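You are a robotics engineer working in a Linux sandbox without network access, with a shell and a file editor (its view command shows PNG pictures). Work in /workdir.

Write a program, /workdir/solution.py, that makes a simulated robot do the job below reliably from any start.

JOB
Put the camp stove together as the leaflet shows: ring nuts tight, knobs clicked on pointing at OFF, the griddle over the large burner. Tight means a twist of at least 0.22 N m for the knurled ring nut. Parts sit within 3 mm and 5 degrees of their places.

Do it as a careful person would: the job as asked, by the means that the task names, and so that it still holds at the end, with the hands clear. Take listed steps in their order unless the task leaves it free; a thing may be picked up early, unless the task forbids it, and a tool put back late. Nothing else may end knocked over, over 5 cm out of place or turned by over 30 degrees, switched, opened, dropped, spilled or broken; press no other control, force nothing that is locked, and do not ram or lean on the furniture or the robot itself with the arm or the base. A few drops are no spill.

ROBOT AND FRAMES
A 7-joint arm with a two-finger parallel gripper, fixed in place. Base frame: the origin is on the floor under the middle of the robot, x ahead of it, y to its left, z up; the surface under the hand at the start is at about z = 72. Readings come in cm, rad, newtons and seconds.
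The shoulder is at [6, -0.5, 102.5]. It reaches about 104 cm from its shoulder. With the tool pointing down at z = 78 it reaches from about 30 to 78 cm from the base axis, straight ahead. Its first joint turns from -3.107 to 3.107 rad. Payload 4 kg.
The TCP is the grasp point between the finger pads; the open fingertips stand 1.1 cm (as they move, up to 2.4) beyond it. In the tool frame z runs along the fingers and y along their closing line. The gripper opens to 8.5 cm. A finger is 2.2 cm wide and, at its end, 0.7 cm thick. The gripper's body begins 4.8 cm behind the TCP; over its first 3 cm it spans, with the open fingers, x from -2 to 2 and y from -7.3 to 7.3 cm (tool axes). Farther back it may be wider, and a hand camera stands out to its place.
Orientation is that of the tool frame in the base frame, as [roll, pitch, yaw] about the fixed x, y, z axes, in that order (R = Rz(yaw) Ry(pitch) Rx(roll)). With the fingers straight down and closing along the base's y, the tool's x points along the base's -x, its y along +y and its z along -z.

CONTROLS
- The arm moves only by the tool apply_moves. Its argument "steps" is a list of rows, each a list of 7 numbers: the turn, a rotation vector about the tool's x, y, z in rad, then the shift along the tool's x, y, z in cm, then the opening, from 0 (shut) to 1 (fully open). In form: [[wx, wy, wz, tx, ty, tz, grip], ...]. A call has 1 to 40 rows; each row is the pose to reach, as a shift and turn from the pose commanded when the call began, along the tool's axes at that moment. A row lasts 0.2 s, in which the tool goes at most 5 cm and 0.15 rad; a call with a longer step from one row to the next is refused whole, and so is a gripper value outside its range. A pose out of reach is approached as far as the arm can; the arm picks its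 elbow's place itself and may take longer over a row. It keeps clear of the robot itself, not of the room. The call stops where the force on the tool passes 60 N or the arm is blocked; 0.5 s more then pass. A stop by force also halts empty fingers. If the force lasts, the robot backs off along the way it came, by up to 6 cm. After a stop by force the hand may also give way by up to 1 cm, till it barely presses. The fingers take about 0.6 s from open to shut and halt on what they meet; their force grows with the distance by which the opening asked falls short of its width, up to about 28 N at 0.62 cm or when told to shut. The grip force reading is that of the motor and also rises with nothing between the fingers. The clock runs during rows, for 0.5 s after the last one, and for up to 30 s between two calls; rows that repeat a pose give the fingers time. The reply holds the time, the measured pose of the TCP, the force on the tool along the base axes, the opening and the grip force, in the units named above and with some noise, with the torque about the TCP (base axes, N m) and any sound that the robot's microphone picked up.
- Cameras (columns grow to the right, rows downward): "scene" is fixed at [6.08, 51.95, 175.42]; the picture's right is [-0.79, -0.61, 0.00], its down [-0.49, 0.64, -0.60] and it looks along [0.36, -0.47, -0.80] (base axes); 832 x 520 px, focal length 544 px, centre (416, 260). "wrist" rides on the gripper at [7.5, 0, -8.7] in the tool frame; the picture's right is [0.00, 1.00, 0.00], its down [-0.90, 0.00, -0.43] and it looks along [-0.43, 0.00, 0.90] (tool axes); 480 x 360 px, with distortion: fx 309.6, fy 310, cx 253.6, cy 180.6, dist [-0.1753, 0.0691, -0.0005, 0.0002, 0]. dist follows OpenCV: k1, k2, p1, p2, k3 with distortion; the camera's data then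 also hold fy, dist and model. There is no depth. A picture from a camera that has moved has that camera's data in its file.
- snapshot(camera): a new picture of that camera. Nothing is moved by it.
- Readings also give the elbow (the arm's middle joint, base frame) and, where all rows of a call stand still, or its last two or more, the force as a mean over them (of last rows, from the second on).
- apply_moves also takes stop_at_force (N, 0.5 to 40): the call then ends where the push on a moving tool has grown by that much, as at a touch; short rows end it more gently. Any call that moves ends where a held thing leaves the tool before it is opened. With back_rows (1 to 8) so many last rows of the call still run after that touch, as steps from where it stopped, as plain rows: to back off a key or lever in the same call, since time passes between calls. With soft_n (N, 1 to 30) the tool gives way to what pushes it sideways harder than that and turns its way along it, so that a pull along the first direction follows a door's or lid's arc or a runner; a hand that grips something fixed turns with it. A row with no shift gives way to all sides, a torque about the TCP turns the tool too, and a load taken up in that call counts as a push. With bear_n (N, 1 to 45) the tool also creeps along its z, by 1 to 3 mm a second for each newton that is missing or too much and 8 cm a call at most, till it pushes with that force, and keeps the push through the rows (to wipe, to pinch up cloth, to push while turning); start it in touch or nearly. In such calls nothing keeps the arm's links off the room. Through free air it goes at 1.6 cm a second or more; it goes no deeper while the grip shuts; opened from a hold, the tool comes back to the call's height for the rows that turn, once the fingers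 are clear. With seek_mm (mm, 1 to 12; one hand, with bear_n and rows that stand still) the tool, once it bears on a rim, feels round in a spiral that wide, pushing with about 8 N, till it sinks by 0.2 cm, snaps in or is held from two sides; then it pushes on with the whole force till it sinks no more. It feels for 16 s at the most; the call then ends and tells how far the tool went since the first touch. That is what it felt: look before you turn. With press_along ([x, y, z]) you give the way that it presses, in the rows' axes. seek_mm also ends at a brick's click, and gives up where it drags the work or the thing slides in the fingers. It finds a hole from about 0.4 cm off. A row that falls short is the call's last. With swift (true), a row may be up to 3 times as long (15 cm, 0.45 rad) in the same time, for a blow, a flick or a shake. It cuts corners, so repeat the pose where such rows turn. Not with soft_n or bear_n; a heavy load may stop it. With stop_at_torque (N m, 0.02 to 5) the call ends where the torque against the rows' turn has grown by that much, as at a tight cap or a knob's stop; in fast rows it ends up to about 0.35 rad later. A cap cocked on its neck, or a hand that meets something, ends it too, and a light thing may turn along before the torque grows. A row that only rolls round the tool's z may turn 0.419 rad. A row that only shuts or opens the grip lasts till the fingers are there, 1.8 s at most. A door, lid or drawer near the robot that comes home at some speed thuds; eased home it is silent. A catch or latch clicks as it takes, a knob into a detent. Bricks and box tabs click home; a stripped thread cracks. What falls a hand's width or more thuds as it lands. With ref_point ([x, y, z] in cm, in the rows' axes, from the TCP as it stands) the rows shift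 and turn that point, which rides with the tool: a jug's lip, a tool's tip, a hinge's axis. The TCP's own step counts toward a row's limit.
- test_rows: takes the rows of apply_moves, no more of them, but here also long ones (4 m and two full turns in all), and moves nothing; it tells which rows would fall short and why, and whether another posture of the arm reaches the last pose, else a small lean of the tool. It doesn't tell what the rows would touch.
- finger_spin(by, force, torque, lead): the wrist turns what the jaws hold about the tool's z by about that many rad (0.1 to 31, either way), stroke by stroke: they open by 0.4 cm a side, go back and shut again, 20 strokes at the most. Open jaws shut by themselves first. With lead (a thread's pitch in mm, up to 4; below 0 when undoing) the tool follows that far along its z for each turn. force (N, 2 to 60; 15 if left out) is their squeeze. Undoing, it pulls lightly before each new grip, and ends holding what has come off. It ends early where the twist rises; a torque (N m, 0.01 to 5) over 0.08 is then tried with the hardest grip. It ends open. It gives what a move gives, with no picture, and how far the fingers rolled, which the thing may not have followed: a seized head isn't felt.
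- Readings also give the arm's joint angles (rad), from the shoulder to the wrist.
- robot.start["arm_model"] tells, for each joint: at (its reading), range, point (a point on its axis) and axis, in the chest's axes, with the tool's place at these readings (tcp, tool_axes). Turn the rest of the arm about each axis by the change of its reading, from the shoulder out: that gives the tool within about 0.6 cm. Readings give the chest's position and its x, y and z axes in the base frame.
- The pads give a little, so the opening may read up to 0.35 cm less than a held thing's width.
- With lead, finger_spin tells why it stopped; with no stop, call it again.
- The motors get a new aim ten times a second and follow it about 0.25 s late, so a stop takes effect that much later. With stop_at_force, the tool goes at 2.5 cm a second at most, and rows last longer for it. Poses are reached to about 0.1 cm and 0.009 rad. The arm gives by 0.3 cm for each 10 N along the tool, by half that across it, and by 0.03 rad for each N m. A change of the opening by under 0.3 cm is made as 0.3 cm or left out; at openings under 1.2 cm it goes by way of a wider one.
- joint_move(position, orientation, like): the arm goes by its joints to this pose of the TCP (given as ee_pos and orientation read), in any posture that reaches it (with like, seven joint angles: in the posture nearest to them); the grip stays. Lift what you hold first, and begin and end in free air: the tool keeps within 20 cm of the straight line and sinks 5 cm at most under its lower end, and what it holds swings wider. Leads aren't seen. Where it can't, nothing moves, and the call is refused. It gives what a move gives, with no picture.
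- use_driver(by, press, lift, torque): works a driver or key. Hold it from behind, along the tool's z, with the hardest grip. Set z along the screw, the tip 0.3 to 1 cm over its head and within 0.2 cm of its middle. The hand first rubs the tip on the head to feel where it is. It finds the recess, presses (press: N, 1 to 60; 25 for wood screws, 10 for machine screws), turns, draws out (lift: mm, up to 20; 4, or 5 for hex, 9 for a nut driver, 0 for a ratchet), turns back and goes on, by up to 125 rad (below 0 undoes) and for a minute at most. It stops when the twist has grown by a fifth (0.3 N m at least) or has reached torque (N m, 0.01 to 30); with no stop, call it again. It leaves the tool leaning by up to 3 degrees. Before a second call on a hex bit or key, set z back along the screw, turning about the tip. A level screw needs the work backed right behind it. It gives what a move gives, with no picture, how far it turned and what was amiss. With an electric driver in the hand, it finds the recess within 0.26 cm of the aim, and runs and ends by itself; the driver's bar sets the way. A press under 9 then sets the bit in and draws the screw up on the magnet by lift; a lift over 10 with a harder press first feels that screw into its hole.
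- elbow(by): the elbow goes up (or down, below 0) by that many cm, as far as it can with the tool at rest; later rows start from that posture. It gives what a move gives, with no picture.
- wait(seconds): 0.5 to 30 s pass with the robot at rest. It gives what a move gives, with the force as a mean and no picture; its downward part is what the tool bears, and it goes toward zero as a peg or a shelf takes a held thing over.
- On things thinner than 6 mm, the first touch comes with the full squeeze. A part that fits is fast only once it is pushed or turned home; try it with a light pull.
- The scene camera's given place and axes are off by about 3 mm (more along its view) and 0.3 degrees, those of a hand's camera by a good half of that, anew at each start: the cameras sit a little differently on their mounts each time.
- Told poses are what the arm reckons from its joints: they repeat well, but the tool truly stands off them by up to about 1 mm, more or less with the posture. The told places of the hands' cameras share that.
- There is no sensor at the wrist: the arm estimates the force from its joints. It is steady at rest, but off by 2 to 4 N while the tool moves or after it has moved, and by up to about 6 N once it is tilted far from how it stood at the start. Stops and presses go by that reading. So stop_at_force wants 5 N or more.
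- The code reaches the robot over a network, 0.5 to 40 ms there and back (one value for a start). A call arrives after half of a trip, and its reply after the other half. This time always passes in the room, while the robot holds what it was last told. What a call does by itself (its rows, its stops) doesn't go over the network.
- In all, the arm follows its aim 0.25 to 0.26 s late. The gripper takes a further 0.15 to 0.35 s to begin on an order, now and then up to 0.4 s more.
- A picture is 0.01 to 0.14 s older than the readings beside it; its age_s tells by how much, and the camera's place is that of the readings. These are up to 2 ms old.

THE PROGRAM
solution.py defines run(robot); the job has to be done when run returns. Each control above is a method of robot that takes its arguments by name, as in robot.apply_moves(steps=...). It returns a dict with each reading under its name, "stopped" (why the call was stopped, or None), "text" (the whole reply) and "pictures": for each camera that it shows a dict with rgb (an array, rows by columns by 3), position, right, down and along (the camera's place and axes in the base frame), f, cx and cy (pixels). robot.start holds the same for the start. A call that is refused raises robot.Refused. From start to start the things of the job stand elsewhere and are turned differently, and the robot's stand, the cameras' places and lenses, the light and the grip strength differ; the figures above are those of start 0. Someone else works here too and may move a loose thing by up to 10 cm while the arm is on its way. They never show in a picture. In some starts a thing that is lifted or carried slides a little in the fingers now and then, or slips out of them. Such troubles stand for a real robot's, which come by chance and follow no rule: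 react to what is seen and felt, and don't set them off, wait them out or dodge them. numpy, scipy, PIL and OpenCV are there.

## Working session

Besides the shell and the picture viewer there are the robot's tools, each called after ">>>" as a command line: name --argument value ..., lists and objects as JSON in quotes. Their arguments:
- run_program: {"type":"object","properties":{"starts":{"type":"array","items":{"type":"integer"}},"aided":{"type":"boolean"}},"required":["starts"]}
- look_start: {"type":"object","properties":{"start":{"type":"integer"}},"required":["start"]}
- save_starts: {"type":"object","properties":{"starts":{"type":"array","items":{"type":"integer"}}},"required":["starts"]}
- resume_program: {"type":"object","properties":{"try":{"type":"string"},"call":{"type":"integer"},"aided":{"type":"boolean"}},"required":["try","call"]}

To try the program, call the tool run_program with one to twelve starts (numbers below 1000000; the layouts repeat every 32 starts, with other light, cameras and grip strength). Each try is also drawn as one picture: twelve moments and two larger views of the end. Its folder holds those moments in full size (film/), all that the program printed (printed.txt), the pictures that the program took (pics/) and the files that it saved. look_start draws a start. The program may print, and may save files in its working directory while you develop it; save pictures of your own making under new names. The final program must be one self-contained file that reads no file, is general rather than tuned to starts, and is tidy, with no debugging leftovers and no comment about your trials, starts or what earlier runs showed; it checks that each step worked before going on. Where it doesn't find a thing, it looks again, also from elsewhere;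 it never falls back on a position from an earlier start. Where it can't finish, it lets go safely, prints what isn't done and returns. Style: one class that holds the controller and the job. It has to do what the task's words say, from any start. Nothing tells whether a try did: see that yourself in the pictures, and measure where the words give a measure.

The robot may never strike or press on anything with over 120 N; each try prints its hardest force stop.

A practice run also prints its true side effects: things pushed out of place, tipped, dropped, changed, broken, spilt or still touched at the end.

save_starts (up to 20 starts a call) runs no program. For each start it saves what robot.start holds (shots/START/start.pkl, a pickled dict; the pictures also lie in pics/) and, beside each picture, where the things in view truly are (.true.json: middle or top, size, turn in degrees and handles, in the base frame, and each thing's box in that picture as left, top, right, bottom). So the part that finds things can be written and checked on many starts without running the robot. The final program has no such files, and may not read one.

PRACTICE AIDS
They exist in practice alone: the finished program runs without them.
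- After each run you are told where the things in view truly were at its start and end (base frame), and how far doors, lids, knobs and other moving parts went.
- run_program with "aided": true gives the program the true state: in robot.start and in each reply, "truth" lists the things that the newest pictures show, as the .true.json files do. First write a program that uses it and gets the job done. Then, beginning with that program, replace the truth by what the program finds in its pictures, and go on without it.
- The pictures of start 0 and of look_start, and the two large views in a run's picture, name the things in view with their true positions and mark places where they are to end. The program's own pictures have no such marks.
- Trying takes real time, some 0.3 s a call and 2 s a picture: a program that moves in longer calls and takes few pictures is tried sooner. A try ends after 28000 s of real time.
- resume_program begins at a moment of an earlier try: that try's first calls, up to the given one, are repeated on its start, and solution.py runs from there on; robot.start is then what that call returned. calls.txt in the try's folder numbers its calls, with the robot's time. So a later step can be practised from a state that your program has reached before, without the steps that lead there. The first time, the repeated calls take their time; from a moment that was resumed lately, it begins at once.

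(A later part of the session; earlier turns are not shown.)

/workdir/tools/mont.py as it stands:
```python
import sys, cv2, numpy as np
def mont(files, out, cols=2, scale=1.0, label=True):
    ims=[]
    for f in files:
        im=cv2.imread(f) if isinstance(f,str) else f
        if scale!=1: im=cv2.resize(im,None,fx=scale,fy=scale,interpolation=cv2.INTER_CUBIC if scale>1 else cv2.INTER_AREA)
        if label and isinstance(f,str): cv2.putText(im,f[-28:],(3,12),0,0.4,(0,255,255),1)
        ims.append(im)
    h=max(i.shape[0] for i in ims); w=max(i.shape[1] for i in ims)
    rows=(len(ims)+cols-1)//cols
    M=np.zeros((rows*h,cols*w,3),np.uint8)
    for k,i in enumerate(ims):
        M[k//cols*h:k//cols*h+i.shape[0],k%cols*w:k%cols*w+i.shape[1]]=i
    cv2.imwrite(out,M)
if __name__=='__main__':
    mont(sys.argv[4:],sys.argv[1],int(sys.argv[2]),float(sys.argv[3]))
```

>>> resume_program --try "runs/007_start3" --call 111 --aided true

```text
start 3: the program ran to its end; ended at 540 s after 186 calls; force stops 0; side effects: none; picture: runs/008_start3/film.png
truly, at the start (base frame, cm): camp stove body middle [44.6, 5.0, 75.9], turned -90.0 degrees; drip bowl middle [60.0, -18.3, 72.7], turned -74.0 degrees; large burner cup middle [33.8, -38.1, 73.2], turned 125.0 degrees; large flame ring middle [41.4, -26.4, 72.7], turned -92.0 degrees; large burner top middle [32.8, 30.7, 72.6], turned 122.0 degrees; pan support middle [65.7, 27.1, 75.3], turned 131.0 degrees; drip bowl middle [60.6, -33.9, 72.7], turned 9.0 degrees; small burner cup middle [51.1, -38.0, 73.2], turned 167.0 degrees; small flame ring middle [50.6, -30.7, 72.7], turned 149.0 degrees; small burner top middle [31.1, -25.7, 72.6], turned -10.0 degrees; pan support middle [48.8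, 50.4, 75.3], turned 7.0 degrees; short wind shield middle [63.1, 10.4, 78.0], turned -91.0 degrees; short wind shield middle [62.9, -4.4, 78.0], turned -91.0 degrees; long wind shield middle [67.2, 2.9, 78.0], turned -91.0 degrees; pitta griddle middle [44.6, 28.4, 73.8], turned -88.0 degrees; knurled ring nut middle [41.4, -15.3, 72.5], turned 28.0 degrees
truly, at the end (base frame, cm): camp stove body middle [44.6, 5.0, 75.9], turned -90.0 degrees; drip bowl middle [45.5, 12.2, 77.7], turned -56.0 degrees; pan support middle [65.7, 27.1, 75.3], turned 131.0 degrees; drip bowl middle [45.6, -2.1, 77.7], turned 41.0 degrees; small burner cup middle [51.1, -38.0, 73.2], turned 167.0 degrees; small flame ring middle [50.6, -30.7, 72.7], turned 149.0 degrees; small burner top middle [31.1, -25.7, 72.6], turned -10.0 degrees; pan support middle [45.6, 12.2, 80.3], turned -90.0 degrees; short wind shield middle [46.0, 18.9, 82.0], turned 0.0 degrees; short wind shield middle [63.0, -4.4, 78.0], turned -91.0 degrees; long wind shield middle [52.7, 5.0, 82.0], turned -90.0 degrees; pitta griddle middle [45.5, 12.2, 84.7], turned -90.0 degrees; knurled ring nut middle [45.5, 12.2, 77.8], turned 15.0 degrees; control knob middle [44.3, -40.9, 73.1], turned 36.0 degrees; knurled ring nut middle [50.9, -17.3, 72.5], turned -103.0 degrees; control knob middle [36.3, 9.0, 78.4], turned -90.0 degrees
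[1.0, 1.8, 0.8] T [-0.02, 0.33, -0.07] w 0.22 37.1 stop None {'mean force': [1.53, 1.7, 0.83]}
sh lifted t 497.7 p [63.03, 10.25, 86.49] o [-3.142, -0.003, -1.59] F [0.8, 0.7, -0.9] T [0.03, 0.11, -0.31] w 0.22 37.1 stop None {'mean force': [0.83, 0.72, -0.95]}
    T [('short wind shield', [63.1, 10.3, 81.0], -91.0, 0, [76.0, 86.1]), ('short wind shield', [62.9, -4.4, 78.0], -91.0, 2, [73.0, 83.0])]
    T [('short wind shield', [45.8, 18.8, 85.1], 0.0, 0, [80.1, 90.1]), ('short wind shield', [62.9, -4.4, 78.0], -91.0, 2, [73.0, 83.0])]
sh down t 507.5 p [45.89, 18.82, 88.91] o [-3.134, 0.0, -0.002] F [0.7, 1.4, 0.8] T [0.4, 0.14, -0.15] w 0.22 37.2 stop stopped in row 11: the force on the tool changed by as much as was asked; the commanded pose now lies on the row's line, as far along as the tool got {'stopped in row 11': "the force on the tool changed by as much as was asked; the commanded pose now lies on the row's line, as far along as the tool got"}
   err ([0.75, 0.38, 13.91], [7.6, -0.0, -2.0])
    T [('short wind shield', [45.9, 18.9, 83.4], 0.0, 1, [78.4, 88.4]), ('short wind shield', [62.9, -4.4, 78.0], -91.0, 2, [73.0, 83.0])]
    T [('short wind shield', [46.0, 18.9, 82.0], 0.0, 2, [77.0, 87.0]), ('short wind shield', [62.9, -4.4, 78.0], -91.0, 2, [73.0, 83.0])]
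lg at t 519.5 p [67.17, 2.86, 83.56] o [3.141, 0.0, -1.59] F [0.5, 0.9, 1.1] T [0.08, 0.13, 0.09] w 2.0 0.1 stop None {}
lg closed t 520.7 p [67.13, 2.87, 83.55] o [3.138, 0.0, -1.59] F [-0.4, 0.8, 1.5] T [0.14, 0.34, 0.05] w 0.22 37.4 stop None {'mean force': [0.11, 0.77, 1.42]}
lg lifted t 522.9 p [67.18, 2.86, 86.58] o [-3.141, 0.0, -1.59] F [2.4, 0.4, -2.9] T [-0.12, 0.32, -0.13] w 0.22 37.4 stop None {'mean force': [2.47, 0.39, -2.81]}
    T [('long wind shield', [67.3, 2.9, 81.0], -91.0, 0, [76.0, 86.0])]
    T [('long wind shield', [52.6, 5.0, 85.0], -90.0, 0, [80.0, 90.0])]
lg down t 532.8 p [52.64, 4.96, 87.59] o [3.138, 0.002, -1.571] F [1.7, 1.8, 0.9] T [0.01, -0.05, 0.08] w 0.22 37.8 stop stopped in row 19: the force on the tool changed by as much as was asked; the commanded pose now lies on the row's line, as far along as the tool got {'stopped in row 19': "the force on the tool changed by as much as was asked; the commanded pose now lies on the row's line, as far along as the tool got"}
   err ([0.98, -0.18, 0.4], [2.0, 3.6, -0.2])
    T [('long wind shield', [52.7, 5.0, 82.0], -90.0, 0, [77.0, 87.0])]
    T [('long wind shield', [52.7, 5.0, 82.0], -90.0, 0, [77.0, 87.0])]
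```

```bash
cd /workdir && ls . tools runs tmp && cat runs/008_start3/printed.txt | cut -c1-260
```

```text
.:
pics
runs
shots
solution.py
start0
tmp
tools

runs:
002_start1
004_start3
005_start3
006_start3
007_start3
008_start3

tmp:
a.png
b.png
c.png
cal3.npy
m0.png
m1.png
m2.png
m3.png

tools:
base.py
cal1.py
ex1.py
ex2.py
ex3.py
ex4.py
ex5.py
geo.py
meas1.py
meas2.py
meas3.py
mont.py
cup at t 325.5 p [33.66, -38.09, 75.35] o [3.138, 0.005, -1.501] F [1.6, 0.3, 2.1] T [0.01, 0.37, 0.12] w 6.59 0.1 stop None {}
cup closed t 327.2 p [33.67, -38.13, 75.45] o [3.136, 0.0, -1.5] F [1.0, 0.6, 0.7] T [0.04, 0.35, -0.03] w 5.22 42.5 stop None {'mean force': [1.68, 0.44, 1.06]}
cup lifted t 329.4 p [33.68, -38.1, 78.4] o [3.142, 0.006, -1.499] F [1.3, -0.2, 0.1] T [0.14, 0.25, -0.08] w 5.22 42.6 stop None {'mean force': [1.38, -0.19, 0.06]}
    T [('large burner cup', [33.7, -38.1, 76.2], 126.0, 1, [74.9, 77.5])]
    T [('large burner cup', [45.4, 12.3, 82.2], 126.0, 1, [80.9, 83.5])]
cup down t 340.1 p [45.46, 12.18, 82.05] o [-3.138, 0.003, -1.496] F [0.8, 0.6, 0.9] T [0.31, 0.18, -0.01] w 5.22 43.1 stop stopped in row 15: the force on the tool changed by as much as was asked; the commanded pose now lies on the row's line, as far along as
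   err ([0.59, 0.01, 2.0], [3.3, -3.4, 4.0])
    T [('large burner cup', [45.5, 12.2, 79.9], 126.0, 1, [78.6, 81.2])]
    T [('large burner cup', [45.6, 12.3, 79.8], 125.0, 1, [78.5, 81.1])]
ring at t 351.1 p [41.21, -26.47, 74.61] o [3.138, 0.002, -1.501] F [1.3, -0.3, 2.0] T [0.31, 0.11, 0.02] w 6.62 0.0 stop None {}
ring closed t 352.8 p [41.22, -26.47, 74.66] o [-3.14, -0.002, -1.501] F [0.8, 1.3, 1.1] T [-0.01, -0.01, -0.02] w 5.14 42.7 stop None {'mean force': [0.88, 0.62, 1.72]}
ring lifted t 354.9 p [41.16, -26.47, 77.66] o [-3.14, -0.002, -1.501] F [0.7, 1.3, 0.0] T [0.14, 0.23, 0.02] w 5.14 42.9 stop None {'mean force': [0.63, 1.32, 0.02]}
    T [('large flame ring', [41.2, -26.4, 75.8], -92.0, 0, [75.0, 76.5])]
    T [('large flame ring', [45.5, 12.3, 83.1], -92.0, 0, [82.3, 83.9])]
ring down t 364.2 p [45.41, 12.13, 83.17] o [-3.138, 0.0, -1.494] F [0.2, 1.4, 1.8] T [-0.15, 0.06, -0.21] w 5.14 43.2 stop stopped in row 12: the force on the tool changed by as much as was asked; the commanded pose now lies on the row's line, as far along as
   err ([-0.15, 0.05, 2.1], [0.3, -3.6, 6.0])
    T [('large flame ring', [45.5, 12.2, 81.2], -92.0, 0, [80.5, 82.0])]
    T [('large flame ring', [45.5, 12.3, 81.2], -92.0, 1, [80.4, 82.0])]
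top at t 377.2 p [32.67, 30.7, 74.61] o [-3.138, 0.003, 0.797] F [1.6, 1.7, 0.5] T [-0.04, 0.24, 0.05] w 6.88 0.1 stop None {}
top closed t 378.8 p [32.68, 30.7, 74.63] o [-3.14, 0.002, 0.797] F [1.7, 1.8, 0.4] T [-0.08, 0.21, 0.04] w 5.33 43.4 stop None {'mean force': [1.6, 1.8, 0.45]}
top lifted t 381.0 p [32.7, 30.69, 77.62] o [-3.138, 0.002, 0.804] F [1.5, 0.5, -1.4] T [0.3, 0.26, -0.23] w 5.33 42.2 stop None {'mean force': [1.4, 0.53, -1.37]}
    T [('large burner top', [32.8, 30.7, 75.7], 123.0, 1, [75.0, 76.4])]
    T [('large burner top', [45.5, 12.1, 84.0], -9.0, 1, [83.2, 84.7])]
top down t 391.3 p [45.43, 12.11, 84.01] o [3.141, 0.002, -1.505] F [1.1, 0.8, 2.6] T [0.21, 0.18, 0.15] w 5.33 42.5 stop stopped in row 12: the force on the tool changed by as much as was asked; the commanded pose now lies on the row's line, as far along as t
   err ([-0.48, -0.17, 0.8], [2.0, 0.7, -5.0])
    T [('large burner top', [45.5, 12.1, 82.1], -9.0, 1, [81.4, 82.8])]
    T [('large burner top', [45.5, 12.2, 82.0], -9.0, 1, [81.3, 82.7])]
sup at t 405.0 p [46.14, 46.81, 79.18] o [-3.137, 0.004, 0.906] F [1.3, 0.6, 0.4] T [0.15, 0.25, 0.03] w 1.96 0.1 stop None {}
sup closed t 406.1 p [46.11, 46.81, 79.16] o [-3.138, 0.004, 0.908] F [0.4, -0.1, 1.0] T [0.17, 0.13, 0.01] w 0.48 41.1 stop None {'mean force': [1.29, 0.57, 0.35]}
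sup lifted t 408.3 p [46.09, 46.77, 82.2] o [3.138, -0.007, 0.908] F [0.3, 0.7, -2.5] T [-0.11, 0.11, -0.06] w 0.48 41.1 stop None {'mean force': [0.51, 0.91, -2.32]}
    T [('pan support', [65.7, 27.1, 75.3], 131.0, 0, [72.0, 78.6]), ('pan support', [48.9, 50.3, 78.4], 7.0, 1, [75.0, 81.7])]
    T [('pan support', [65.7, 27.1, 75.3], 131.0, 0, [72.0, 78.6]), ('pan support', [45.5, 12.1, 87.4], -90.0, 0, [84.0, 90.7])]
sup down t 423.4 p [42.35, 15.29, 84.18] o [-3.141, 0.0, -0.782] F [1.4, 1.0, -1.7] T [0.18, 0.27, -0.04] w 0.48 40.7 stop stopped in row 38: the force on the tool changed by as much as was asked; the commanded pose now lies on the row's line, as far along as 
   err ([-0.02, 0.8, 0.37], [0.4, -0.4, 3.4])
    T [('pan support', [65.7, 27.1, 75.3], 131.0, 0, [72.0, 78.6]), ('pan support', [45.6, 12.2, 80.3], -90.0, 0, [77.0, 83.6])]
    T [('pan support', [65.7, 27.1, 75.3], 131.0, 0, [72.0, 78.6]), ('pan support', [45.6, 12.2, 80.3], -90.0, 0, [77.0, 83.6])]
knob at t 434.4 p [32.04, 39.38, 75.01] o [3.137, 0.003, 0.032] F [0.8, -0.8, 1.5] T [0.31, 0.21, -0.02] w 4.59 0.1 stop None {}
knob closed t 436.0 p [31.97, 39.4, 75.02] o [3.133, -0.002, 0.033] F [0.9, -0.1, 1.0] T [0.18, 0.22, -0.08] w 2.92 42.8 stop None {'mean force': [0.91, -0.23, 1.11]}
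knob lifted t 438.2 p [32.03, 39.44, 78.02] o [3.14, 0.003, 0.04] F [0.1, 0.7, 0.4] T [0.1, -0.09, -0.18] w 2.92 43.0 stop None {'mean force': [0.15, 0.67, 0.32]}
    T []
    T []
knob down t 447.4 p [36.23, 8.84, 80.43] o [3.14, -0.002, 1.197] F [1.2, 0.9, 2.7] T [0.01, 0.15, -0.05] w 2.92 42.6 stop stopped in row 12: the force on the tool changed by as much as was asked; the commanded pose now lies on the row's line, as far along as t
   err ([-0.39, -0.32, 1.1], [1.3, -2.2, -3.0])
    T []
push12 t 449.1 p [36.24, 8.83, 80.43] o [3.14, -0.002, 1.197] F [1.4, 1.0, 3.5] T [-0.1, 0.12, -0.01] w 2.92 42.3 stop stopped in row 6: the force on the tool changed by as much as was asked; the commanded pose now lies on the row's line, as far along as the t
   err ([-0.29, -0.42, 1.1], [1.3, -2.2, -3.0])
    T []
push20 t 451.6 p [36.2, 8.84, 80.32] o [3.138, -0.002, 1.197] F [1.1, 0.9, 2.7] T [-0.1, 0.04, 0.01] w 2.92 42.9 stop stopped in row 9: the force on the tool changed by as much as was asked; the commanded pose now lies on the row's line, as far along as the to
   err ([-0.69, -0.32, 0.0], [0.6, -4.1, -3.0])
    T []
push30 t 455.0 p [36.23, 8.84, 80.31] o [-3.134, 0.004, 1.199] F [1.0, 1.0, 2.6] T [-0.09, 0.03, 0.03] w 2.92 42.5 stop stopped in row 13: the force on the tool changed by as much as was asked; the commanded pose now lies on the row's line, as far along as the
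   err ([-0.39, -0.32, -0.1], [-1.0, 8.5, -1.0])
    T []
    T []
grid at t 467.2 p [39.33, 28.18, 75.64] o [-3.138, 0.003, 1.6] F [1.5, 0.6, 1.3] T [0.17, 0.2, -0.03] w 1.96 0.1 stop None {}
grid closed t 468.3 p [39.34, 28.17, 75.66] o [-3.14, 0.002, 1.6] F [1.8, 0.9, 1.2] T [0.22, 0.13, 0.04] w 0.41 39.9 stop None {'mean force': [1.61, 0.47, 1.48]}
grid lifted t 470.5 p [39.39, 28.15, 78.6] o [-3.14, 0.0, 1.609] F [1.3, 0.9, -3.9] T [0.04, 0.37, -0.01] w 0.41 39.0 stop None {'mean force': [1.44, 0.9, -3.86]}
    T [('pitta griddle', [44.6, 28.4, 76.7], -88.0, 0, [74.9, 78.6])]
    T [('pitta griddle', [45.5, 12.2, 88.3], -90.0, 0, [86.4, 90.1])]
grid down t 479.9 p [40.25, 12.14, 86.74] o [3.136, -0.002, 1.571] F [1.6, -0.3, -2.7] T [0.02, 0.35, 0.12] w 0.41 40.0 stop None {}
   err ([-0.31, -0.03, -5.12], [2.0, -5.6, 0.2])
    T [('pitta griddle', [45.5, 12.2, 84.9], -90.0, 0, [83.0, 86.7])]
    T [('pitta griddle', [45.5, 12.2, 84.7], -90.0, 0, [82.9, 86.5])]
sh at t 494.4 p [63.03, 10.26, 83.52] o [-3.141, -0.002, -1.592] F [1.7, 1.8, 0.9] T [0.0, 0.3, -0.12] w 2.0 0.1 stop None {}
sh closed t 495.5 p [62.99, 10.3, 83.52] o [3.135, 0.002, -1.59] F [1.0, 1.8, 0.8] T [-0.02, 0.33, -0.07] w 0.22 37.1 stop None {'mean force': [1.53, 1.7, 0.83]}
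sh lifted t 497.7 p [63.03, 10.25, 86.49] o [-3.142, -0.003, -1.59] F [0.8, 0.7, -0.9] T [0.03, 0.11, -0.31] w 0.22 37.1 stop None {'mean force': [0.83, 0.72, -0.95]}
    T [('short wind shield', [63.1, 10.3, 81.0], -91.0, 0, [76.0, 86.1]), ('short wind shield', [62.9, -4.4, 78.0], -91.0, 2, [73.0, 83.0])]
    T [('short wind shield', [45.8, 18.8, 85.1], 0.0, 0, [80.1, 90.1]), ('short wind shield', [62.9, -4.4, 78.0], -91.0, 2, [73.0, 83.0])]
sh down t 507.5 p [45.89, 18.82, 88.91] o [-3.134, 0.0, -0.002] F [0.7, 1.4, 0.8] T [0.4, 0.14, -0.15] w 0.22 37.2 stop stopped in row 11: the force on the tool changed by as much as was asked; the commanded pose now lies on the row's line, as far along as the
   err ([0.75, 0.38, 13.91], [7.6, -0.0, -2.0])
    T [('short wind shield', [45.9, 18.9, 83.4], 0.0, 1, [78.4, 88.4]), ('short wind shield', [62.9, -4.4, 78.0], -91.0, 2, [73.0, 83.0])]
    T [('short wind shield', [46.0, 18.9, 82.0], 0.0, 2, [77.0, 87.0]), ('short wind shield', [62.9, -4.4, 78.0], -91.0, 2, [73.0, 83.0])]
lg at t 519.5 p [67.17, 2.86, 83.56] o [3.141, 0.0, -1.59] F [0.5, 0.9, 1.1] T [0.08, 0.13, 0.09] w 2.0 0.1 stop None {}
lg closed t 520.7 p [67.13, 2.87, 83.55] o [3.138, 0.0, -1.59] F [-0.4, 0.8, 1.5] T [0.14, 0.34, 0.05] w 0.22 37.4 stop None {'mean force': [0.11, 0.77, 1.42]}
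lg lifted t 522.9 p [67.18, 2.86, 86.58] o [-3.141, 0.0, -1.59] F [2.4, 0.4, -2.9] T [-0.12, 0.32, -0.13] w 0.22 37.4 stop None {'mean force': [2.47, 0.39, -2.81]}
    T [('long wind shield', [67.3, 2.9, 81.0], -91.0, 0, [76.0, 86.0])]
    T [('long wind shield', [52.6, 5.0, 85.0], -90.0, 0, [80.0, 90.0])]
lg down t 532.8 p [52.64, 4.96, 87.59] o [3.138, 0.002, -1.571] F [1.7, 1.8, 0.9] T [0.01, -0.05, 0.08] w 0.22 37.8 stop stopped in row 19: the force on the tool changed by as much as was asked; the commanded pose now lies on the row's line, as far along as th
   err ([0.98, -0.18, 0.4], [2.0, 3.6, -0.2])
    T [('long wind shield', [52.7, 5.0, 82.0], -90.0, 0, [77.0, 87.0])]
    T [('long wind shield', [52.7, 5.0, 82.0], -90.0, 0, [77.0, 87.0])]
```

```bash
cd /workdir && cat tools/base.py tools/geo.py tools/ex5.py tools/cal1.py
```

```text
import math, pickle, time
import numpy as np, cv2
from scipy.spatial.transform import Rotation as Rot

def Rz(a): return Rot.from_euler('z',a).as_matrix()
def Ry(a): return Rot.from_euler('y',a).as_matrix()
def wrap(a): return (a+math.pi)%(2*math.pi)-math.pi
DOWN=np.diag([1.,-1.,-1.])
AXIS=np.array([6.,0.])
def tool_rot(yaw,tilt=0.):
    "fingers down, camera side toward yaw; tilt leans the tips toward the camera side"
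    return Rz(yaw)@Ry(-tilt)@DOWN
def azim(p): return math.atan2(p[1]-AXIS[1],p[0]-AXIS[0])
def split(R):
    z=R[:,2]; ax=np.cross([0,0,-1.],z); n=np.linalg.norm(ax)
    lean=ax/n*math.atan2(n,-z[2]) if n>1e-9 else np.zeros(3)
    R0=Rot.from_rotvec(-lean).as_matrix()@R
    return math.atan2(R0[1,0],R0[0,0]),lean
CAM_P=np.array([7.5,0,-8.7])
class Base:
    def __init__(s,robot):
        s.robot=robot; s.take(robot.start); s.grip=1. ; s.n=0
    def take(s,r):
        s.r=r
        if 'ee_pos' in r:
            s.p=np.array(r['ee_pos'],float); s.R=Rot.from_euler('xyz',r['orientation']).as_matrix(); s.q=r['joint angles']
        return r
    def row(s,p,R): return [float(v) for v in [*Rot.from_matrix(s.R.T@R).as_rotvec(),*(s.R.T@(p-s.p)),s.grip]]
    def path(s,p,R,step,turn,polar):
        y0,l0=split(s.R); y1,l1=split(R); a0,a1=azim(s.p),azim(p)
        r0,r1=np.linalg.norm(s.p[:2]-AXIS),np.linalg.norm(p[:2]-AXIS)
        if polar:
            k0=s.q[6]+wrap(y0-a0-s.q[6]); k1=wrap(y1-a1); dy=k1-k0+a1-a0
        else: dy=wrap(y1-y0)
        L=math.hypot(max(r0,r1)*(a1-a0),math.hypot(r1-r0,p[2]-s.p[2])) if polar else np.linalg.norm(p-s.p)
        n=max(1,math.ceil(L/step),math.ceil((abs(dy)+np.linalg.norm(l1-l0))/turn))
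        out=[]
        for t in np.arange(1,n+1)/n:
            pk=s.p+(p-s.p)*t
            if polar:
                a=a0+(a1-a0)*t; pk[:2]=AXIS+(r0+(r1-r0)*t)*np.array([math.cos(a),math.sin(a)])
            out.append((pk,Rot.from_rotvec(l0+(l1-l0)*t).as_matrix()@tool_rot(y0+dy*t)))
        return out
    def go(s,p=None,R=None,g=None,step=4.5,turn=0.14,hold=0,polar=False,**kw):
        p=s.p if p is None else np.array(p,float); R=s.R if R is None else R
        if g is not None: s.grip=g
        while True:
            rows=[s.row(*x) for x in s.path(p,R,step,turn,polar)]; rows+=[rows[-1]]*hold
            r=s.take(s.robot.apply_moves(steps=rows[:40],**kw))
            if len(rows)<=40 or r['stopped']: return r
    def travel(s,p,R,z=92):
        p=np.array(p,float)
        if s.p[2]<z-.5: s.go([*s.p[:2],z])
        s.go([*p[:2],max(z,p[2])],R,polar=True)
        r=s.go(p,R)
        e=np.linalg.norm(s.p-p)
        if e>.4: print('short by',e,s.q,r['text'][-300:])
        return r
    def snap(s,name=None,cam='wrist'):
        r=s.robot.snapshot(camera=cam)
        pic=r['pictures'][cam]
        s.n+=1
        rec=dict(pic=pic,p=s.p.copy(),R=s.R.copy(),truth=r.get('truth'),name=name,width=s.r.get('width'))
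        pickle.dump(rec,open(f'v_{s.n:03d}_{name}.pkl','wb'))
        cv2.imwrite(f'v_{s.n:03d}_{name}.png',pic['rgb'][...,::-1])
        return r
    def look(s,target,roll,pitch,dist,name=None,z=92):
        "camera axis through target; pitch = angle of the camera axis from straight down"
        R=tool_rot(azim(target)+roll,math.atan2(.4303,.9027)-pitch)
        al=R@np.array([-.4303,0,.9027])
        p=np.array(target)-al*dist-R@CAM_P
        s.travel(p,R,z)
        return s.snap(name)
    def say(s,tag=''):
        r=s.r
        print(tag,'t',r['time'],'p',r['ee_pos'],'o',r['orientation'],'F',r['ft_force'],'T',r['torque'],'w',r['width'],r['finger_force'],'stop',r['stopped'],{k:v for k,v in r.items() if k not in ('stopped','text','time','ee_pos','orientation','ft_force','torque','width','finger_force','joint angles','elbow','chest position','chest axes','pictures','truth','arm_model',"joints allow a turn about the tool's z of")})
    def err(s,p,R): return np.round((s.p-p)*10,2).tolist(),np.round(Rot.from_matrix(s.R@R.T).as_rotvec()*1000,1).tolist()
    def settle(s,p,R,n=4,tol=.025,log=False):
        for i in range(n):
            if log: print('   settle',s.err(p,R))
            if np.linalg.norm(s.p-p)<tol and Rot.from_matrix(s.R@R.T).magnitude()<.004: break
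            s.go(p,R)
def tip(w): return 2.41-5.5+math.sqrt(5.5**2-((w-1.3)/2)**2)
def Rx(a): return Rot.from_euler('x',a).as_matrix()
import numpy as np, cv2, pickle, glob, math
from scipy.spatial.transform import Rotation as Rot
from scipy.optimize import least_squares
from scipy.ndimage import map_coordinates
class V:
    def __init__(s,rec,cal=None):
        p=rec['pic']; s.rec=rec; s.rgb=p['rgb']; s.f=np.array([p['f'],p.get('fy',p['f'])]); s.c=np.array([p['cx'],p['cy']])-.5
        s.d=np.array(p.get('dist',[0]*5),float)
        s.pos0=np.array(p['position'],float); M=np.array([p['right'],p['down'],p['along']],float).T
        u,_,vt=np.linalg.svd(M); s.M0=u@vt; s.cal(np.zeros(6) if cal is None else cal)
    def cal(s,c):
        s.pos=s.pos0+s.M0@c[:3]; s.M=s.M0@Rot.from_rotvec(c[3:6]).as_matrix()
    def proj(s,P):
        c=(np.asarray(P,float)-s.pos)@s.M; x=c[...,0]/c[...,2]; y=c[...,1]/c[...,2]; r=x*x+y*y
        k1,k2,p1,p2,k3=s.d; g=1+r*(k1+r*(k2+r*k3))
        return np.stack([x*g+2*p1*x*y+p2*(r+2*x*x),y*g+p1*(r+2*y*y)+2*p2*x*y],-1)*s.f+s.c
    def ray(s,uv):
        K=np.array([[s.f[0],0,s.c[0]],[0,s.f[1],s.c[1]],[0,0,1]])
        x=cv2.undistortPointsIter(np.array(uv,float).reshape(-1,1,2),K,s.d,None,None,(3,30,1e-9)).reshape(-1,2)
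        return np.c_[x,np.ones(len(x))]@s.M.T
    def hit(s,uv,z):
        r=s.ray(uv); return s.pos+r*((z-s.pos[2])/r[:,2])[:,None]
    def ortho(s,ctr,z,half,res=0.02,yaw=0):
        n=int(half/res); g=(np.arange(-n,n+1))*res
        X,Y=np.meshgrid(g,-g); c,sn=math.cos(yaw),math.sin(yaw)
        P=np.stack([ctr[0]+c*X-sn*Y,ctr[1]+sn*X+c*Y,np.full_like(X,z)],-1)
        uv=s.proj(P).astype(np.float32)
        return cv2.remap(s.rgb,uv[...,0],uv[...,1],cv2.INTER_CUBIC)
def load(run,n): return V(pickle.load(open(glob.glob(f'{run}/v_{n:03d}_*.pkl')[0],'rb')))
def tri(obs):
    A=np.zeros((3,3));b=np.zeros(3)
    for v,uv in obs:
        r=v.ray(uv)[0]; r/=np.linalg.norm(r); Q=np.eye(3)-np.outer(r,r); A+=Q; b+=Q@v.pos
    P=np.linalg.solve(A,b)
    return P,[np.round(v.proj(P)-uv,1) for v,uv in obs]
def circle(c,r,n=60):
    a=np.arange(n)*2*np.pi/n
    return np.array(c)+r*np.c_[np.cos(a),np.sin(a),0*a]
def draw(v,curves,scale=3,box=None,col=(255,0,255)):
    im=cv2.resize(v.rgb[...,::-1],None,fx=scale,fy=scale,interpolation=cv2.INTER_CUBIC)
    for P in curves:
        for u in (v.proj(P)+.5)*scale-.5:
            if np.all(np.abs(u)<1e4): cv2.circle(im,(int(u[0]*16),int(u[1]*16)),10,col,-1,cv2.LINE_AA,4)
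    if box: im=im[box[1]*scale:box[3]*scale,box[0]*scale:box[2]*scale]
    return im

def ring(c,r,n=40,a0=0,a1=2*np.pi):
    "points and outward directions"
    a=a0+(np.arange(n)+.5)*(a1-a0)/n; d=np.c_[np.cos(a),np.sin(a),0*a]
    return np.array(c)+r*d, np.c_[-d[:,1],d[:,0],0*a]
def seg(A,B,n=8,m=.15):
    A=np.array(A,float);B=np.array(B,float); t=np.linspace(m,1-m,n)[:,None]
    return A+(B-A)*t, np.tile((B-A)/np.linalg.norm(B-A),(n,1))
def fingers(width):
    m=np.zeros((360,480),np.uint8)
    return m
def find_edges(v,P,T,reach=3,w=None):
    if not hasattr(v,'sm'): v.sm=cv2.GaussianBlur(v.rgb.astype(np.float32),(0,0),.7)
    uv=v.proj(P); t=v.proj(P+.01*T)-uv; t/=np.linalg.norm(t,axis=1)[:,None]; n=np.c_[t[:,1],-t[:,0]]
    s=np.arange(-reach-.5,reach+.75,.25)
    prof=0
    for o in (-1,0,1):
        q=(uv[:,None]+s[None,:,None]*n[:,None]+o*t[:,None]).astype(np.float32)
        prof=prof+cv2.remap(v.sm,q[...,0],q[...,1],cv2.INTER_CUBIC)/3
    g=prof[:,4:]-prof[:,:-4]; s=s[2:-2]
    sc=np.linalg.norm(g,axis=2) if w is None else np.einsum('nsc,nc->ns',g,np.broadcast_to(w,(len(P),3)))
    k=np.clip(sc.argmax(1),1,len(s)-2); i=np.arange(len(P))
    a,b,c=sc[i,k-1],sc[i,k],sc[i,k+1]
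    d=s[k]+.25*np.clip(.5*(a-c)/np.minimum(a-2*b+c,-1e-6),-1,1)
    ok=(b>=a)&(b>=c)&(b>6)&(uv[:,0]>4)&(uv[:,0]<v.rgb.shape[1]-5)&(uv[:,1]>4)&(uv[:,1]<v.rgb.shape[0]-5)
    return uv+d[:,None]*n,n,ok,b
def plane(v,O,U,W,ur,wr,res=.02,grid=1.):
    us=np.arange(ur[0],ur[1],res); ws=np.arange(wr[1],wr[0],-res)
    X,Y=np.meshgrid(us,ws); P=np.array(O,float)+X[...,None]*np.array(U,float)+Y[...,None]*np.array(W,float)
    uv=v.proj(P).astype(np.float32)
    im=np.ascontiguousarray(cv2.remap(v.rgb,uv[...,0],uv[...,1],cv2.INTER_CUBIC)[...,::-1])
    for u in np.arange(math.ceil(ur[0]/grid),ur[1]/grid)*grid:
        for w in np.arange(math.ceil(wr[0]/grid),wr[1]/grid)*grid:
            cv2.drawMarker(im,(round((u-ur[0])/res),round((wr[1]-w)/res)),(255,0,255),0,7,1)
        cv2.putText(im,f'{u:g}',(round((u-ur[0])/res)-5,10),0,.4,(0,255,255))
    for w in np.arange(math.ceil(wr[0]/grid),wr[1]/grid)*grid: cv2.putText(im,f'{w:g}',(0,round((wr[1]-w)/res)+4),0,.4,(0,255,255))
    return im
def run(robot):
    b=Base(robot); b.grip=b.r['width']/8.5
    O=np.array([43.95,4.97,77.0]); X=np.array([0,-1.,0]); Y=np.array([1.,0,0]); Z=np.array([0,0,1.])
    posts=[O-7.2*X+1.5*Y,O+7.2*X+1.5*Y]
    def tr(r,n): print('    T',[(x['name'],x['centre'],x['yaw'],x['tilt'],x['foot_top_z']) for x in r['truth'] if n in x['name']])
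    def move(name,key,c,pg,Rg,op,seat,R,hover,F=5,zt=90,rel=None,extra=None):
        c=np.array(c,float)
        b.grip=op/8.5
        b.travel(pg+Z*3,Rg,z=zt); b.settle(pg+Z*3,Rg,2); b.snap(name+'_pre')
        b.go(pg,Rg,step=.5,stop_at_force=7); b.say(name+' at'); b.go(g=0); b.say(name+' closed'); prel=b.R.T@(c-b.p)
        b.go(b.p+Z*3,Rg,step=1); b.take(robot.wait(seconds=.5)); b.say(name+' lifted'); tr(b.snap(name+'_held'),key)
        p=seat-R@prel
        b.travel(p+Z*hover,R,z=zt); b.settle(p+Z*hover,R,2); tr(b.snap(name+'_over'),key)
        b.go(p-Z*.6,R,step=.2,stop_at_force=F); b.say(name+' down'); print('   err',b.err(p,R)); tr(b.snap(name+'_down'),key)
        if extra: extra(p,R)
        b.go(g=(rel or op)/8.5,hold=3); b.go(b.p+Z*5,b.R,step=1); tr(b.snap(name+'_left'),key)
        return b.p
    b.go(b.p+Z*6)
    R=tool_rot(-1.5)
    c=np.array([33.7,-38.14,72]); move('cup','large burner cup',c,c+Z*(tip(5.2)+1.4),R,6.6,posts[0]+Z*1.4,R,2.5)
    c=np.array([41.25,-26.43,72]); move('ring','large flame',c,c+Z*(tip(5.2)+.65),R,6.6,posts[0]+Z*3.3,R,2)
    c=np.array([32.66,30.65,72]); move('top','large burner top',c,c+Z*(tip(5.2)+.55),tool_rot(.8),6.8,posts[0]+Z*4.3,R,2)
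    c=np.array([48.71,50.25,72]); a=math.radians(7+45); u=np.array([math.cos(a),math.sin(a),0])
    move('sup','pan support',c,c-u*4.3+Z*(2.4+4.8),tool_rot(a),2,posts[0],tool_rot(math.radians(-45)),7,zt=94)
    def click(p,R):
        for F in (12,20,30):
            b.go(p-Z*1.2,R,step=.1,stop_at_force=F); b.say(f'push{F}'); print('   err',b.err(p,R)); tr(b.snap('knob_push'),'knob')
    c=np.array([32.06,39.43,72]); a=math.radians(-66.6); 
    move('knob','knob',c,c+Z*(tip(3)+.7),tool_rot(a+1.2),4.6,O-4*X-7.7*Y+Z*.3,tool_rot(1.2),2,extra=click)
    c=np.array([44.5,28.34,72]); a=math.radians(2); u=np.array([math.cos(a),math.sin(a),0])
    move('grid','griddle',c,c-u*5.18+Z*(2.4+1.25),tool_rot(a+math.pi/2),2,posts[0]+Z*6.6,tool_rot(math.pi/2),3,zt=93)
    a=math.radians(-91); U=np.array([math.cos(a),math.sin(a),0]); W=np.array([-U[1],U[0],0]); K=np.array([64.95,2.9,73])
    c=K-7.35*U-1.97*W; move('sh','short wind',c,c+Z*(2.4+8.2),tool_rot(a),2,O-14*X+1.9*Y,tool_rot(0),3,zt=101)
    c=K+2.25*W; move('lg','long wind',c,c+Z*(2.4+8.2),tool_rot(a),2,O+8.7*Y,tool_rot(-math.pi/2),3,zt=101)
    b.travel([42,5,102],tool_rot(0)); b.snap('end')
import sys; sys.path.insert(0,'tools')
from geo import *
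from mont import mont
np.set_printoptions(precision=3,suppress=True,linewidth=150)
vs=[load('runs/006_start3',n) for n in range(1,21)]
vo=[load('runs/005_start3',n) for n in range(18,23)]
names='x y yaw px py pz pr sx sy wz wr sz sr deck ty0 ty1 tw'.split()
g0=dict(x=44.0,y=4.93,yaw=-np.pi/2,px=7.25,py=1.5,pz=79.8,pr=.62,sx=4,sy=-7.7,wz=77.45,wr=.72,sz=78.5,sr=.2,deck=77.2,ty0=-5.5,ty1=-4.6,tw=.35)
def model(g):
    parts=[]
    for s in (-1,1):
        parts.append((*ring((s*g['px'],g['py'],g['pz']),g['pr'],24),(1,0,0)))
        parts.append((*ring((s*g['sx'],g['sy'],g['wz']),g['wr'],24),(1,0,0)))
        parts.append((*ring((s*g['sx'],g['sy'],g['sz']),g['sr'],8),(1,0,0)))
        A=(s*g['sx'],g['ty0'],g['deck']);B=(s*g['sx']+g['tw'],g['ty1'],g['deck']);C=(s*g['sx']-g['tw'],g['ty1'],g['deck'])
        for a,b in ((A,B),(B,C),(C,A)): parts.append((*seg(a,b,6,.25),(1,0,0)))
    P=np.vstack([p[0] for p in parts]);T=np.vstack([p[1] for p in parts]);W=np.vstack([np.tile(p[2],(len(p[0]),1)) for p in parts])
    R=Rot.from_euler('z',g['yaw']).as_matrix()
    return P@R.T+[g['x'],g['y'],0],T@R.T,W
x=np.r_[[g0[k] for k in names],np.zeros(6)]
allv=vs+vo
for it,reach in enumerate((4,3,2,1.5,1.5,1.5)):
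    g=dict(zip(names,x)); P,T,W=model(g); obs=[]
    for v in allv:
        v.cal(x[-6:]); q,n,ok,b=find_edges(v,P,T,reach,W); ok&=(b>12)
        uv=v.proj(P); ok&=~((uv[:,1]>220)&(np.abs(uv[:,0]-254)>85))
        obs.append((q[ok],n[ok],ok))
    def res(x,split=False):
        P,T,W=model(dict(zip(names,x))); out=[]
        for v,(q,n,ok) in zip(allv,obs):
            v.cal(x[-6:]); out.append(((v.proj(P[ok])-q)*n).sum(1))
        return out if split else np.concatenate(out+[[(x[5]-79.9)*300]])
    r=least_squares(res,x,loss='cauchy',f_scale=.4); x=r.x
    print(it,np.median(np.abs(r.fun)),len(r.fun))
print({k:round(float(a),3) for k,a in zip(names,x)},x[-6:])
print([round(float(np.median(np.abs(o))),2) for o in res(x,True)])
np.save('tmp/cal3.npy',x[-6:])
P,T,W=model(dict(zip(names,x)))
# per view offset of the stove
for v,(q,n,ok) in zip(allv,obs):
    r=least_squares(lambda d:((v.proj(P[ok]+np.r_[d,0])-q)*n).sum(1),np.zeros(2),loss='cauchy',f_scale=.4)
    print(v.rec['name'],v.rec['p'],r.x*10,np.median(np.abs(r.fun)).round(2),ok.sum())
mont([draw(v,[P],2) for v in (vs[4],vs[16],vo[1],vo[3])],'tmp/a.png',2)
```

```bash
cd /workdir && ls runs/008_start3 | head -80; tail -60 runs/008_start3/calls.txt | cut -c1-220; ls runs/005_start3 | head -100
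```

```text
calls.txt
film
film.png
pics
printed.txt
solution.py
v_001_cup_pre.pkl
v_001_cup_pre.png
v_002_cup_held.pkl
v_002_cup_held.png
v_003_cup_over.pkl
v_003_cup_over.png
v_004_cup_down.pkl
v_004_cup_down.png
v_005_cup_left.pkl
v_005_cup_left.png
v_006_ring_pre.pkl
v_006_ring_pre.png
v_007_ring_held.pkl
v_007_ring_held.png
v_008_ring_over.pkl
v_008_ring_over.png
v_009_ring_down.pkl
v_009_ring_down.png
v_010_ring_left.pkl
v_010_ring_left.png
v_011_top_pre.pkl
v_011_top_pre.png
v_012_top_held.pkl
v_012_top_held.png
v_013_top_over.pkl
v_013_top_over.png
v_014_top_down.pkl
v_014_top_down.png
v_015_top_left.pkl
v_015_top_left.png
v_016_sup_pre.pkl
v_016_sup_pre.png
v_017_sup_held.pkl
v_017_sup_held.png
v_018_sup_over.pkl
v_018_sup_over.png
v_019_sup_down.pkl
v_019_sup_down.png
v_020_sup_left.pkl
v_020_sup_left.png
v_021_knob_pre.pkl
v_021_knob_pre.png
v_022_knob_held.pkl
v_022_knob_held.png
v_023_knob_over.pkl
v_023_knob_over.png
v_024_knob_down.pkl
v_024_knob_down.png
v_025_knob_push.pkl
v_025_knob_push.png
v_026_knob_push.pkl
v_026_knob_push.png
v_027_knob_push.pkl
v_027_knob_push.png
v_028_knob_left.pkl
v_028_knob_left.png
v_029_grid_pre.pkl
v_029_grid_pre.png
v_030_grid_held.pkl
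v_030_grid_held.png
v_031_grid_over.pkl
v_031_grid_over.png
v_032_grid_down.pkl
v_032_grid_down.png
v_033_grid_left.pkl
v_033_grid_left.png
v_034_sh_pre.pkl
v_034_sh_pre.png
v_035_sh_held.pkl
v_035_sh_held.png
v_036_sh_over.pkl
v_036_sh_over.png
v_037_sh_down.pkl
v_037_sh_down.png
238 470.5 s wait
239 470.5 s snapshot
240 472.1 s apply_moves
241 473.4 s apply_moves
242 474.2 s apply_moves
243 475.0 s apply_moves
244 475.7 s apply_moves
245 475.8 s snapshot
246 479.9 s apply_moves
247 479.9 s snapshot
248 481.7 s apply_moves
249 483.2 s apply_moves
250 483.3 s snapshot
251 484.4 s apply_moves
252 489.7 s apply_moves
253 491.1 s apply_moves
254 491.8 s apply_moves
255 492.6 s apply_moves
256 492.6 s snapshot
257 494.4 s apply_moves
258 495.5 s apply_moves
259 496.6 s apply_moves
260 497.7 s wait
261 497.7 s snapshot
262 499.1 s apply_moves
263 502.0 s apply_moves
264 503.1 s apply_moves
265 503.9 s apply_moves
266 504.6 s apply_moves
267 504.7 s snapshot
268 507.5 s apply_moves
269 507.5 s snapshot
270 509.1 s apply_moves
271 510.6 s apply_moves
272 510.6 s snapshot
273 511.8 s apply_moves
274 514.7 s apply_moves
275 516.0 s apply_moves
276 516.8 s apply_moves
277 517.5 s apply_moves
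278 517.6 s snapshot
279 519.5 s apply_moves
280 520.7 s apply_moves
281 521.8 s apply_moves
282 522.9 s wait
283 522.9 s snapshot
284 524.4 s apply_moves
285 525.9 s apply_moves
286 527.0 s apply_moves
287 527.8 s apply_moves
288 528.5 s apply_moves
289 528.5 s snapshot
290 532.8 s apply_moves
291 532.9 s snapshot
292 534.6 s apply_moves
293 536.2 s apply_moves
294 536.2 s snapshot
295 539.3 s apply_moves
296 540.1 s apply_moves
297 540.1 s snapshot
calls.txt
film
film.png
pics
printed.txt
solution.py
v_001_nut_top.pkl
v_001_nut_top.png
v_002_nut_obl.pkl
v_002_nut_obl.png
v_003_lring_top.pkl
v_003_lring_top.png
v_004_lring_obl.pkl
v_004_lring_obl.png
v_005_stop_top.pkl
v_005_stop_top.png
v_006_stop_obl.pkl
v_006_stop_obl.png
v_007_lcup_top.pkl
v_007_lcup_top.png
v_008_lcup_obl.pkl
v_008_lcup_obl.png
v_009_knob_top.pkl
v_009_knob_top.png
v_010_knob_obl.pkl
v_010_knob_obl.png
v_011_scup_top.pkl
v_011_scup_top.png
v_012_scup_obl.pkl
v_012_scup_obl.png
v_013_sring_top.pkl
v_013_sring_top.png
v_014_sring_obl.pkl
v_014_sring_obl.png
v_015_bowl_top.pkl
v_015_bowl_top.png
v_016_bowl_obl.pkl
v_016_bowl_obl.png
v_017_hi.pkl
v_017_hi.png
v_018_post_top.pkl
v_018_post_top.png
v_019_post_obl.pkl
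v_019_post_obl.png
v_020_spindle_top.pkl
v_020_spindle_top.png
v_021_spindle_obl.pkl
v_021_spindle_obl.png
v_022_body_top.pkl
v_022_body_top.png
v_023_corner_top.pkl
v_023_corner_top.png
v_024_rack_top.pkl
v_024_rack_top.png
v_025_rack_obl.pkl
v_025_rack_obl.png
v_026_grid_top.pkl
v_026_grid_top.png
v_027_grid_obl.pkl
v_027_grid_obl.png
v_028_sup_top.pkl
v_028_sup_top.png
v_029_sup_obl.pkl
v_029_sup_obl.png
v_030_ltop_top.pkl
v_030_ltop_top.png
v_031_ltop_obl.pkl
v_031_ltop_obl.png
v_032_leaf.pkl
v_032_leaf.png
v_033_leaf.pkl
v_033_leaf.png
v_034_leaf.pkl
v_034_leaf.png
v_035_leaf.pkl
v_035_leaf.png
```

```bash
cd /workdir && python3 tools/mont.py tmp/a.png 4 1 runs/008_start3/v_00[1-9]_*.png runs/008_start3/v_01[0-6]_*.png
```

```text
(no output)
```

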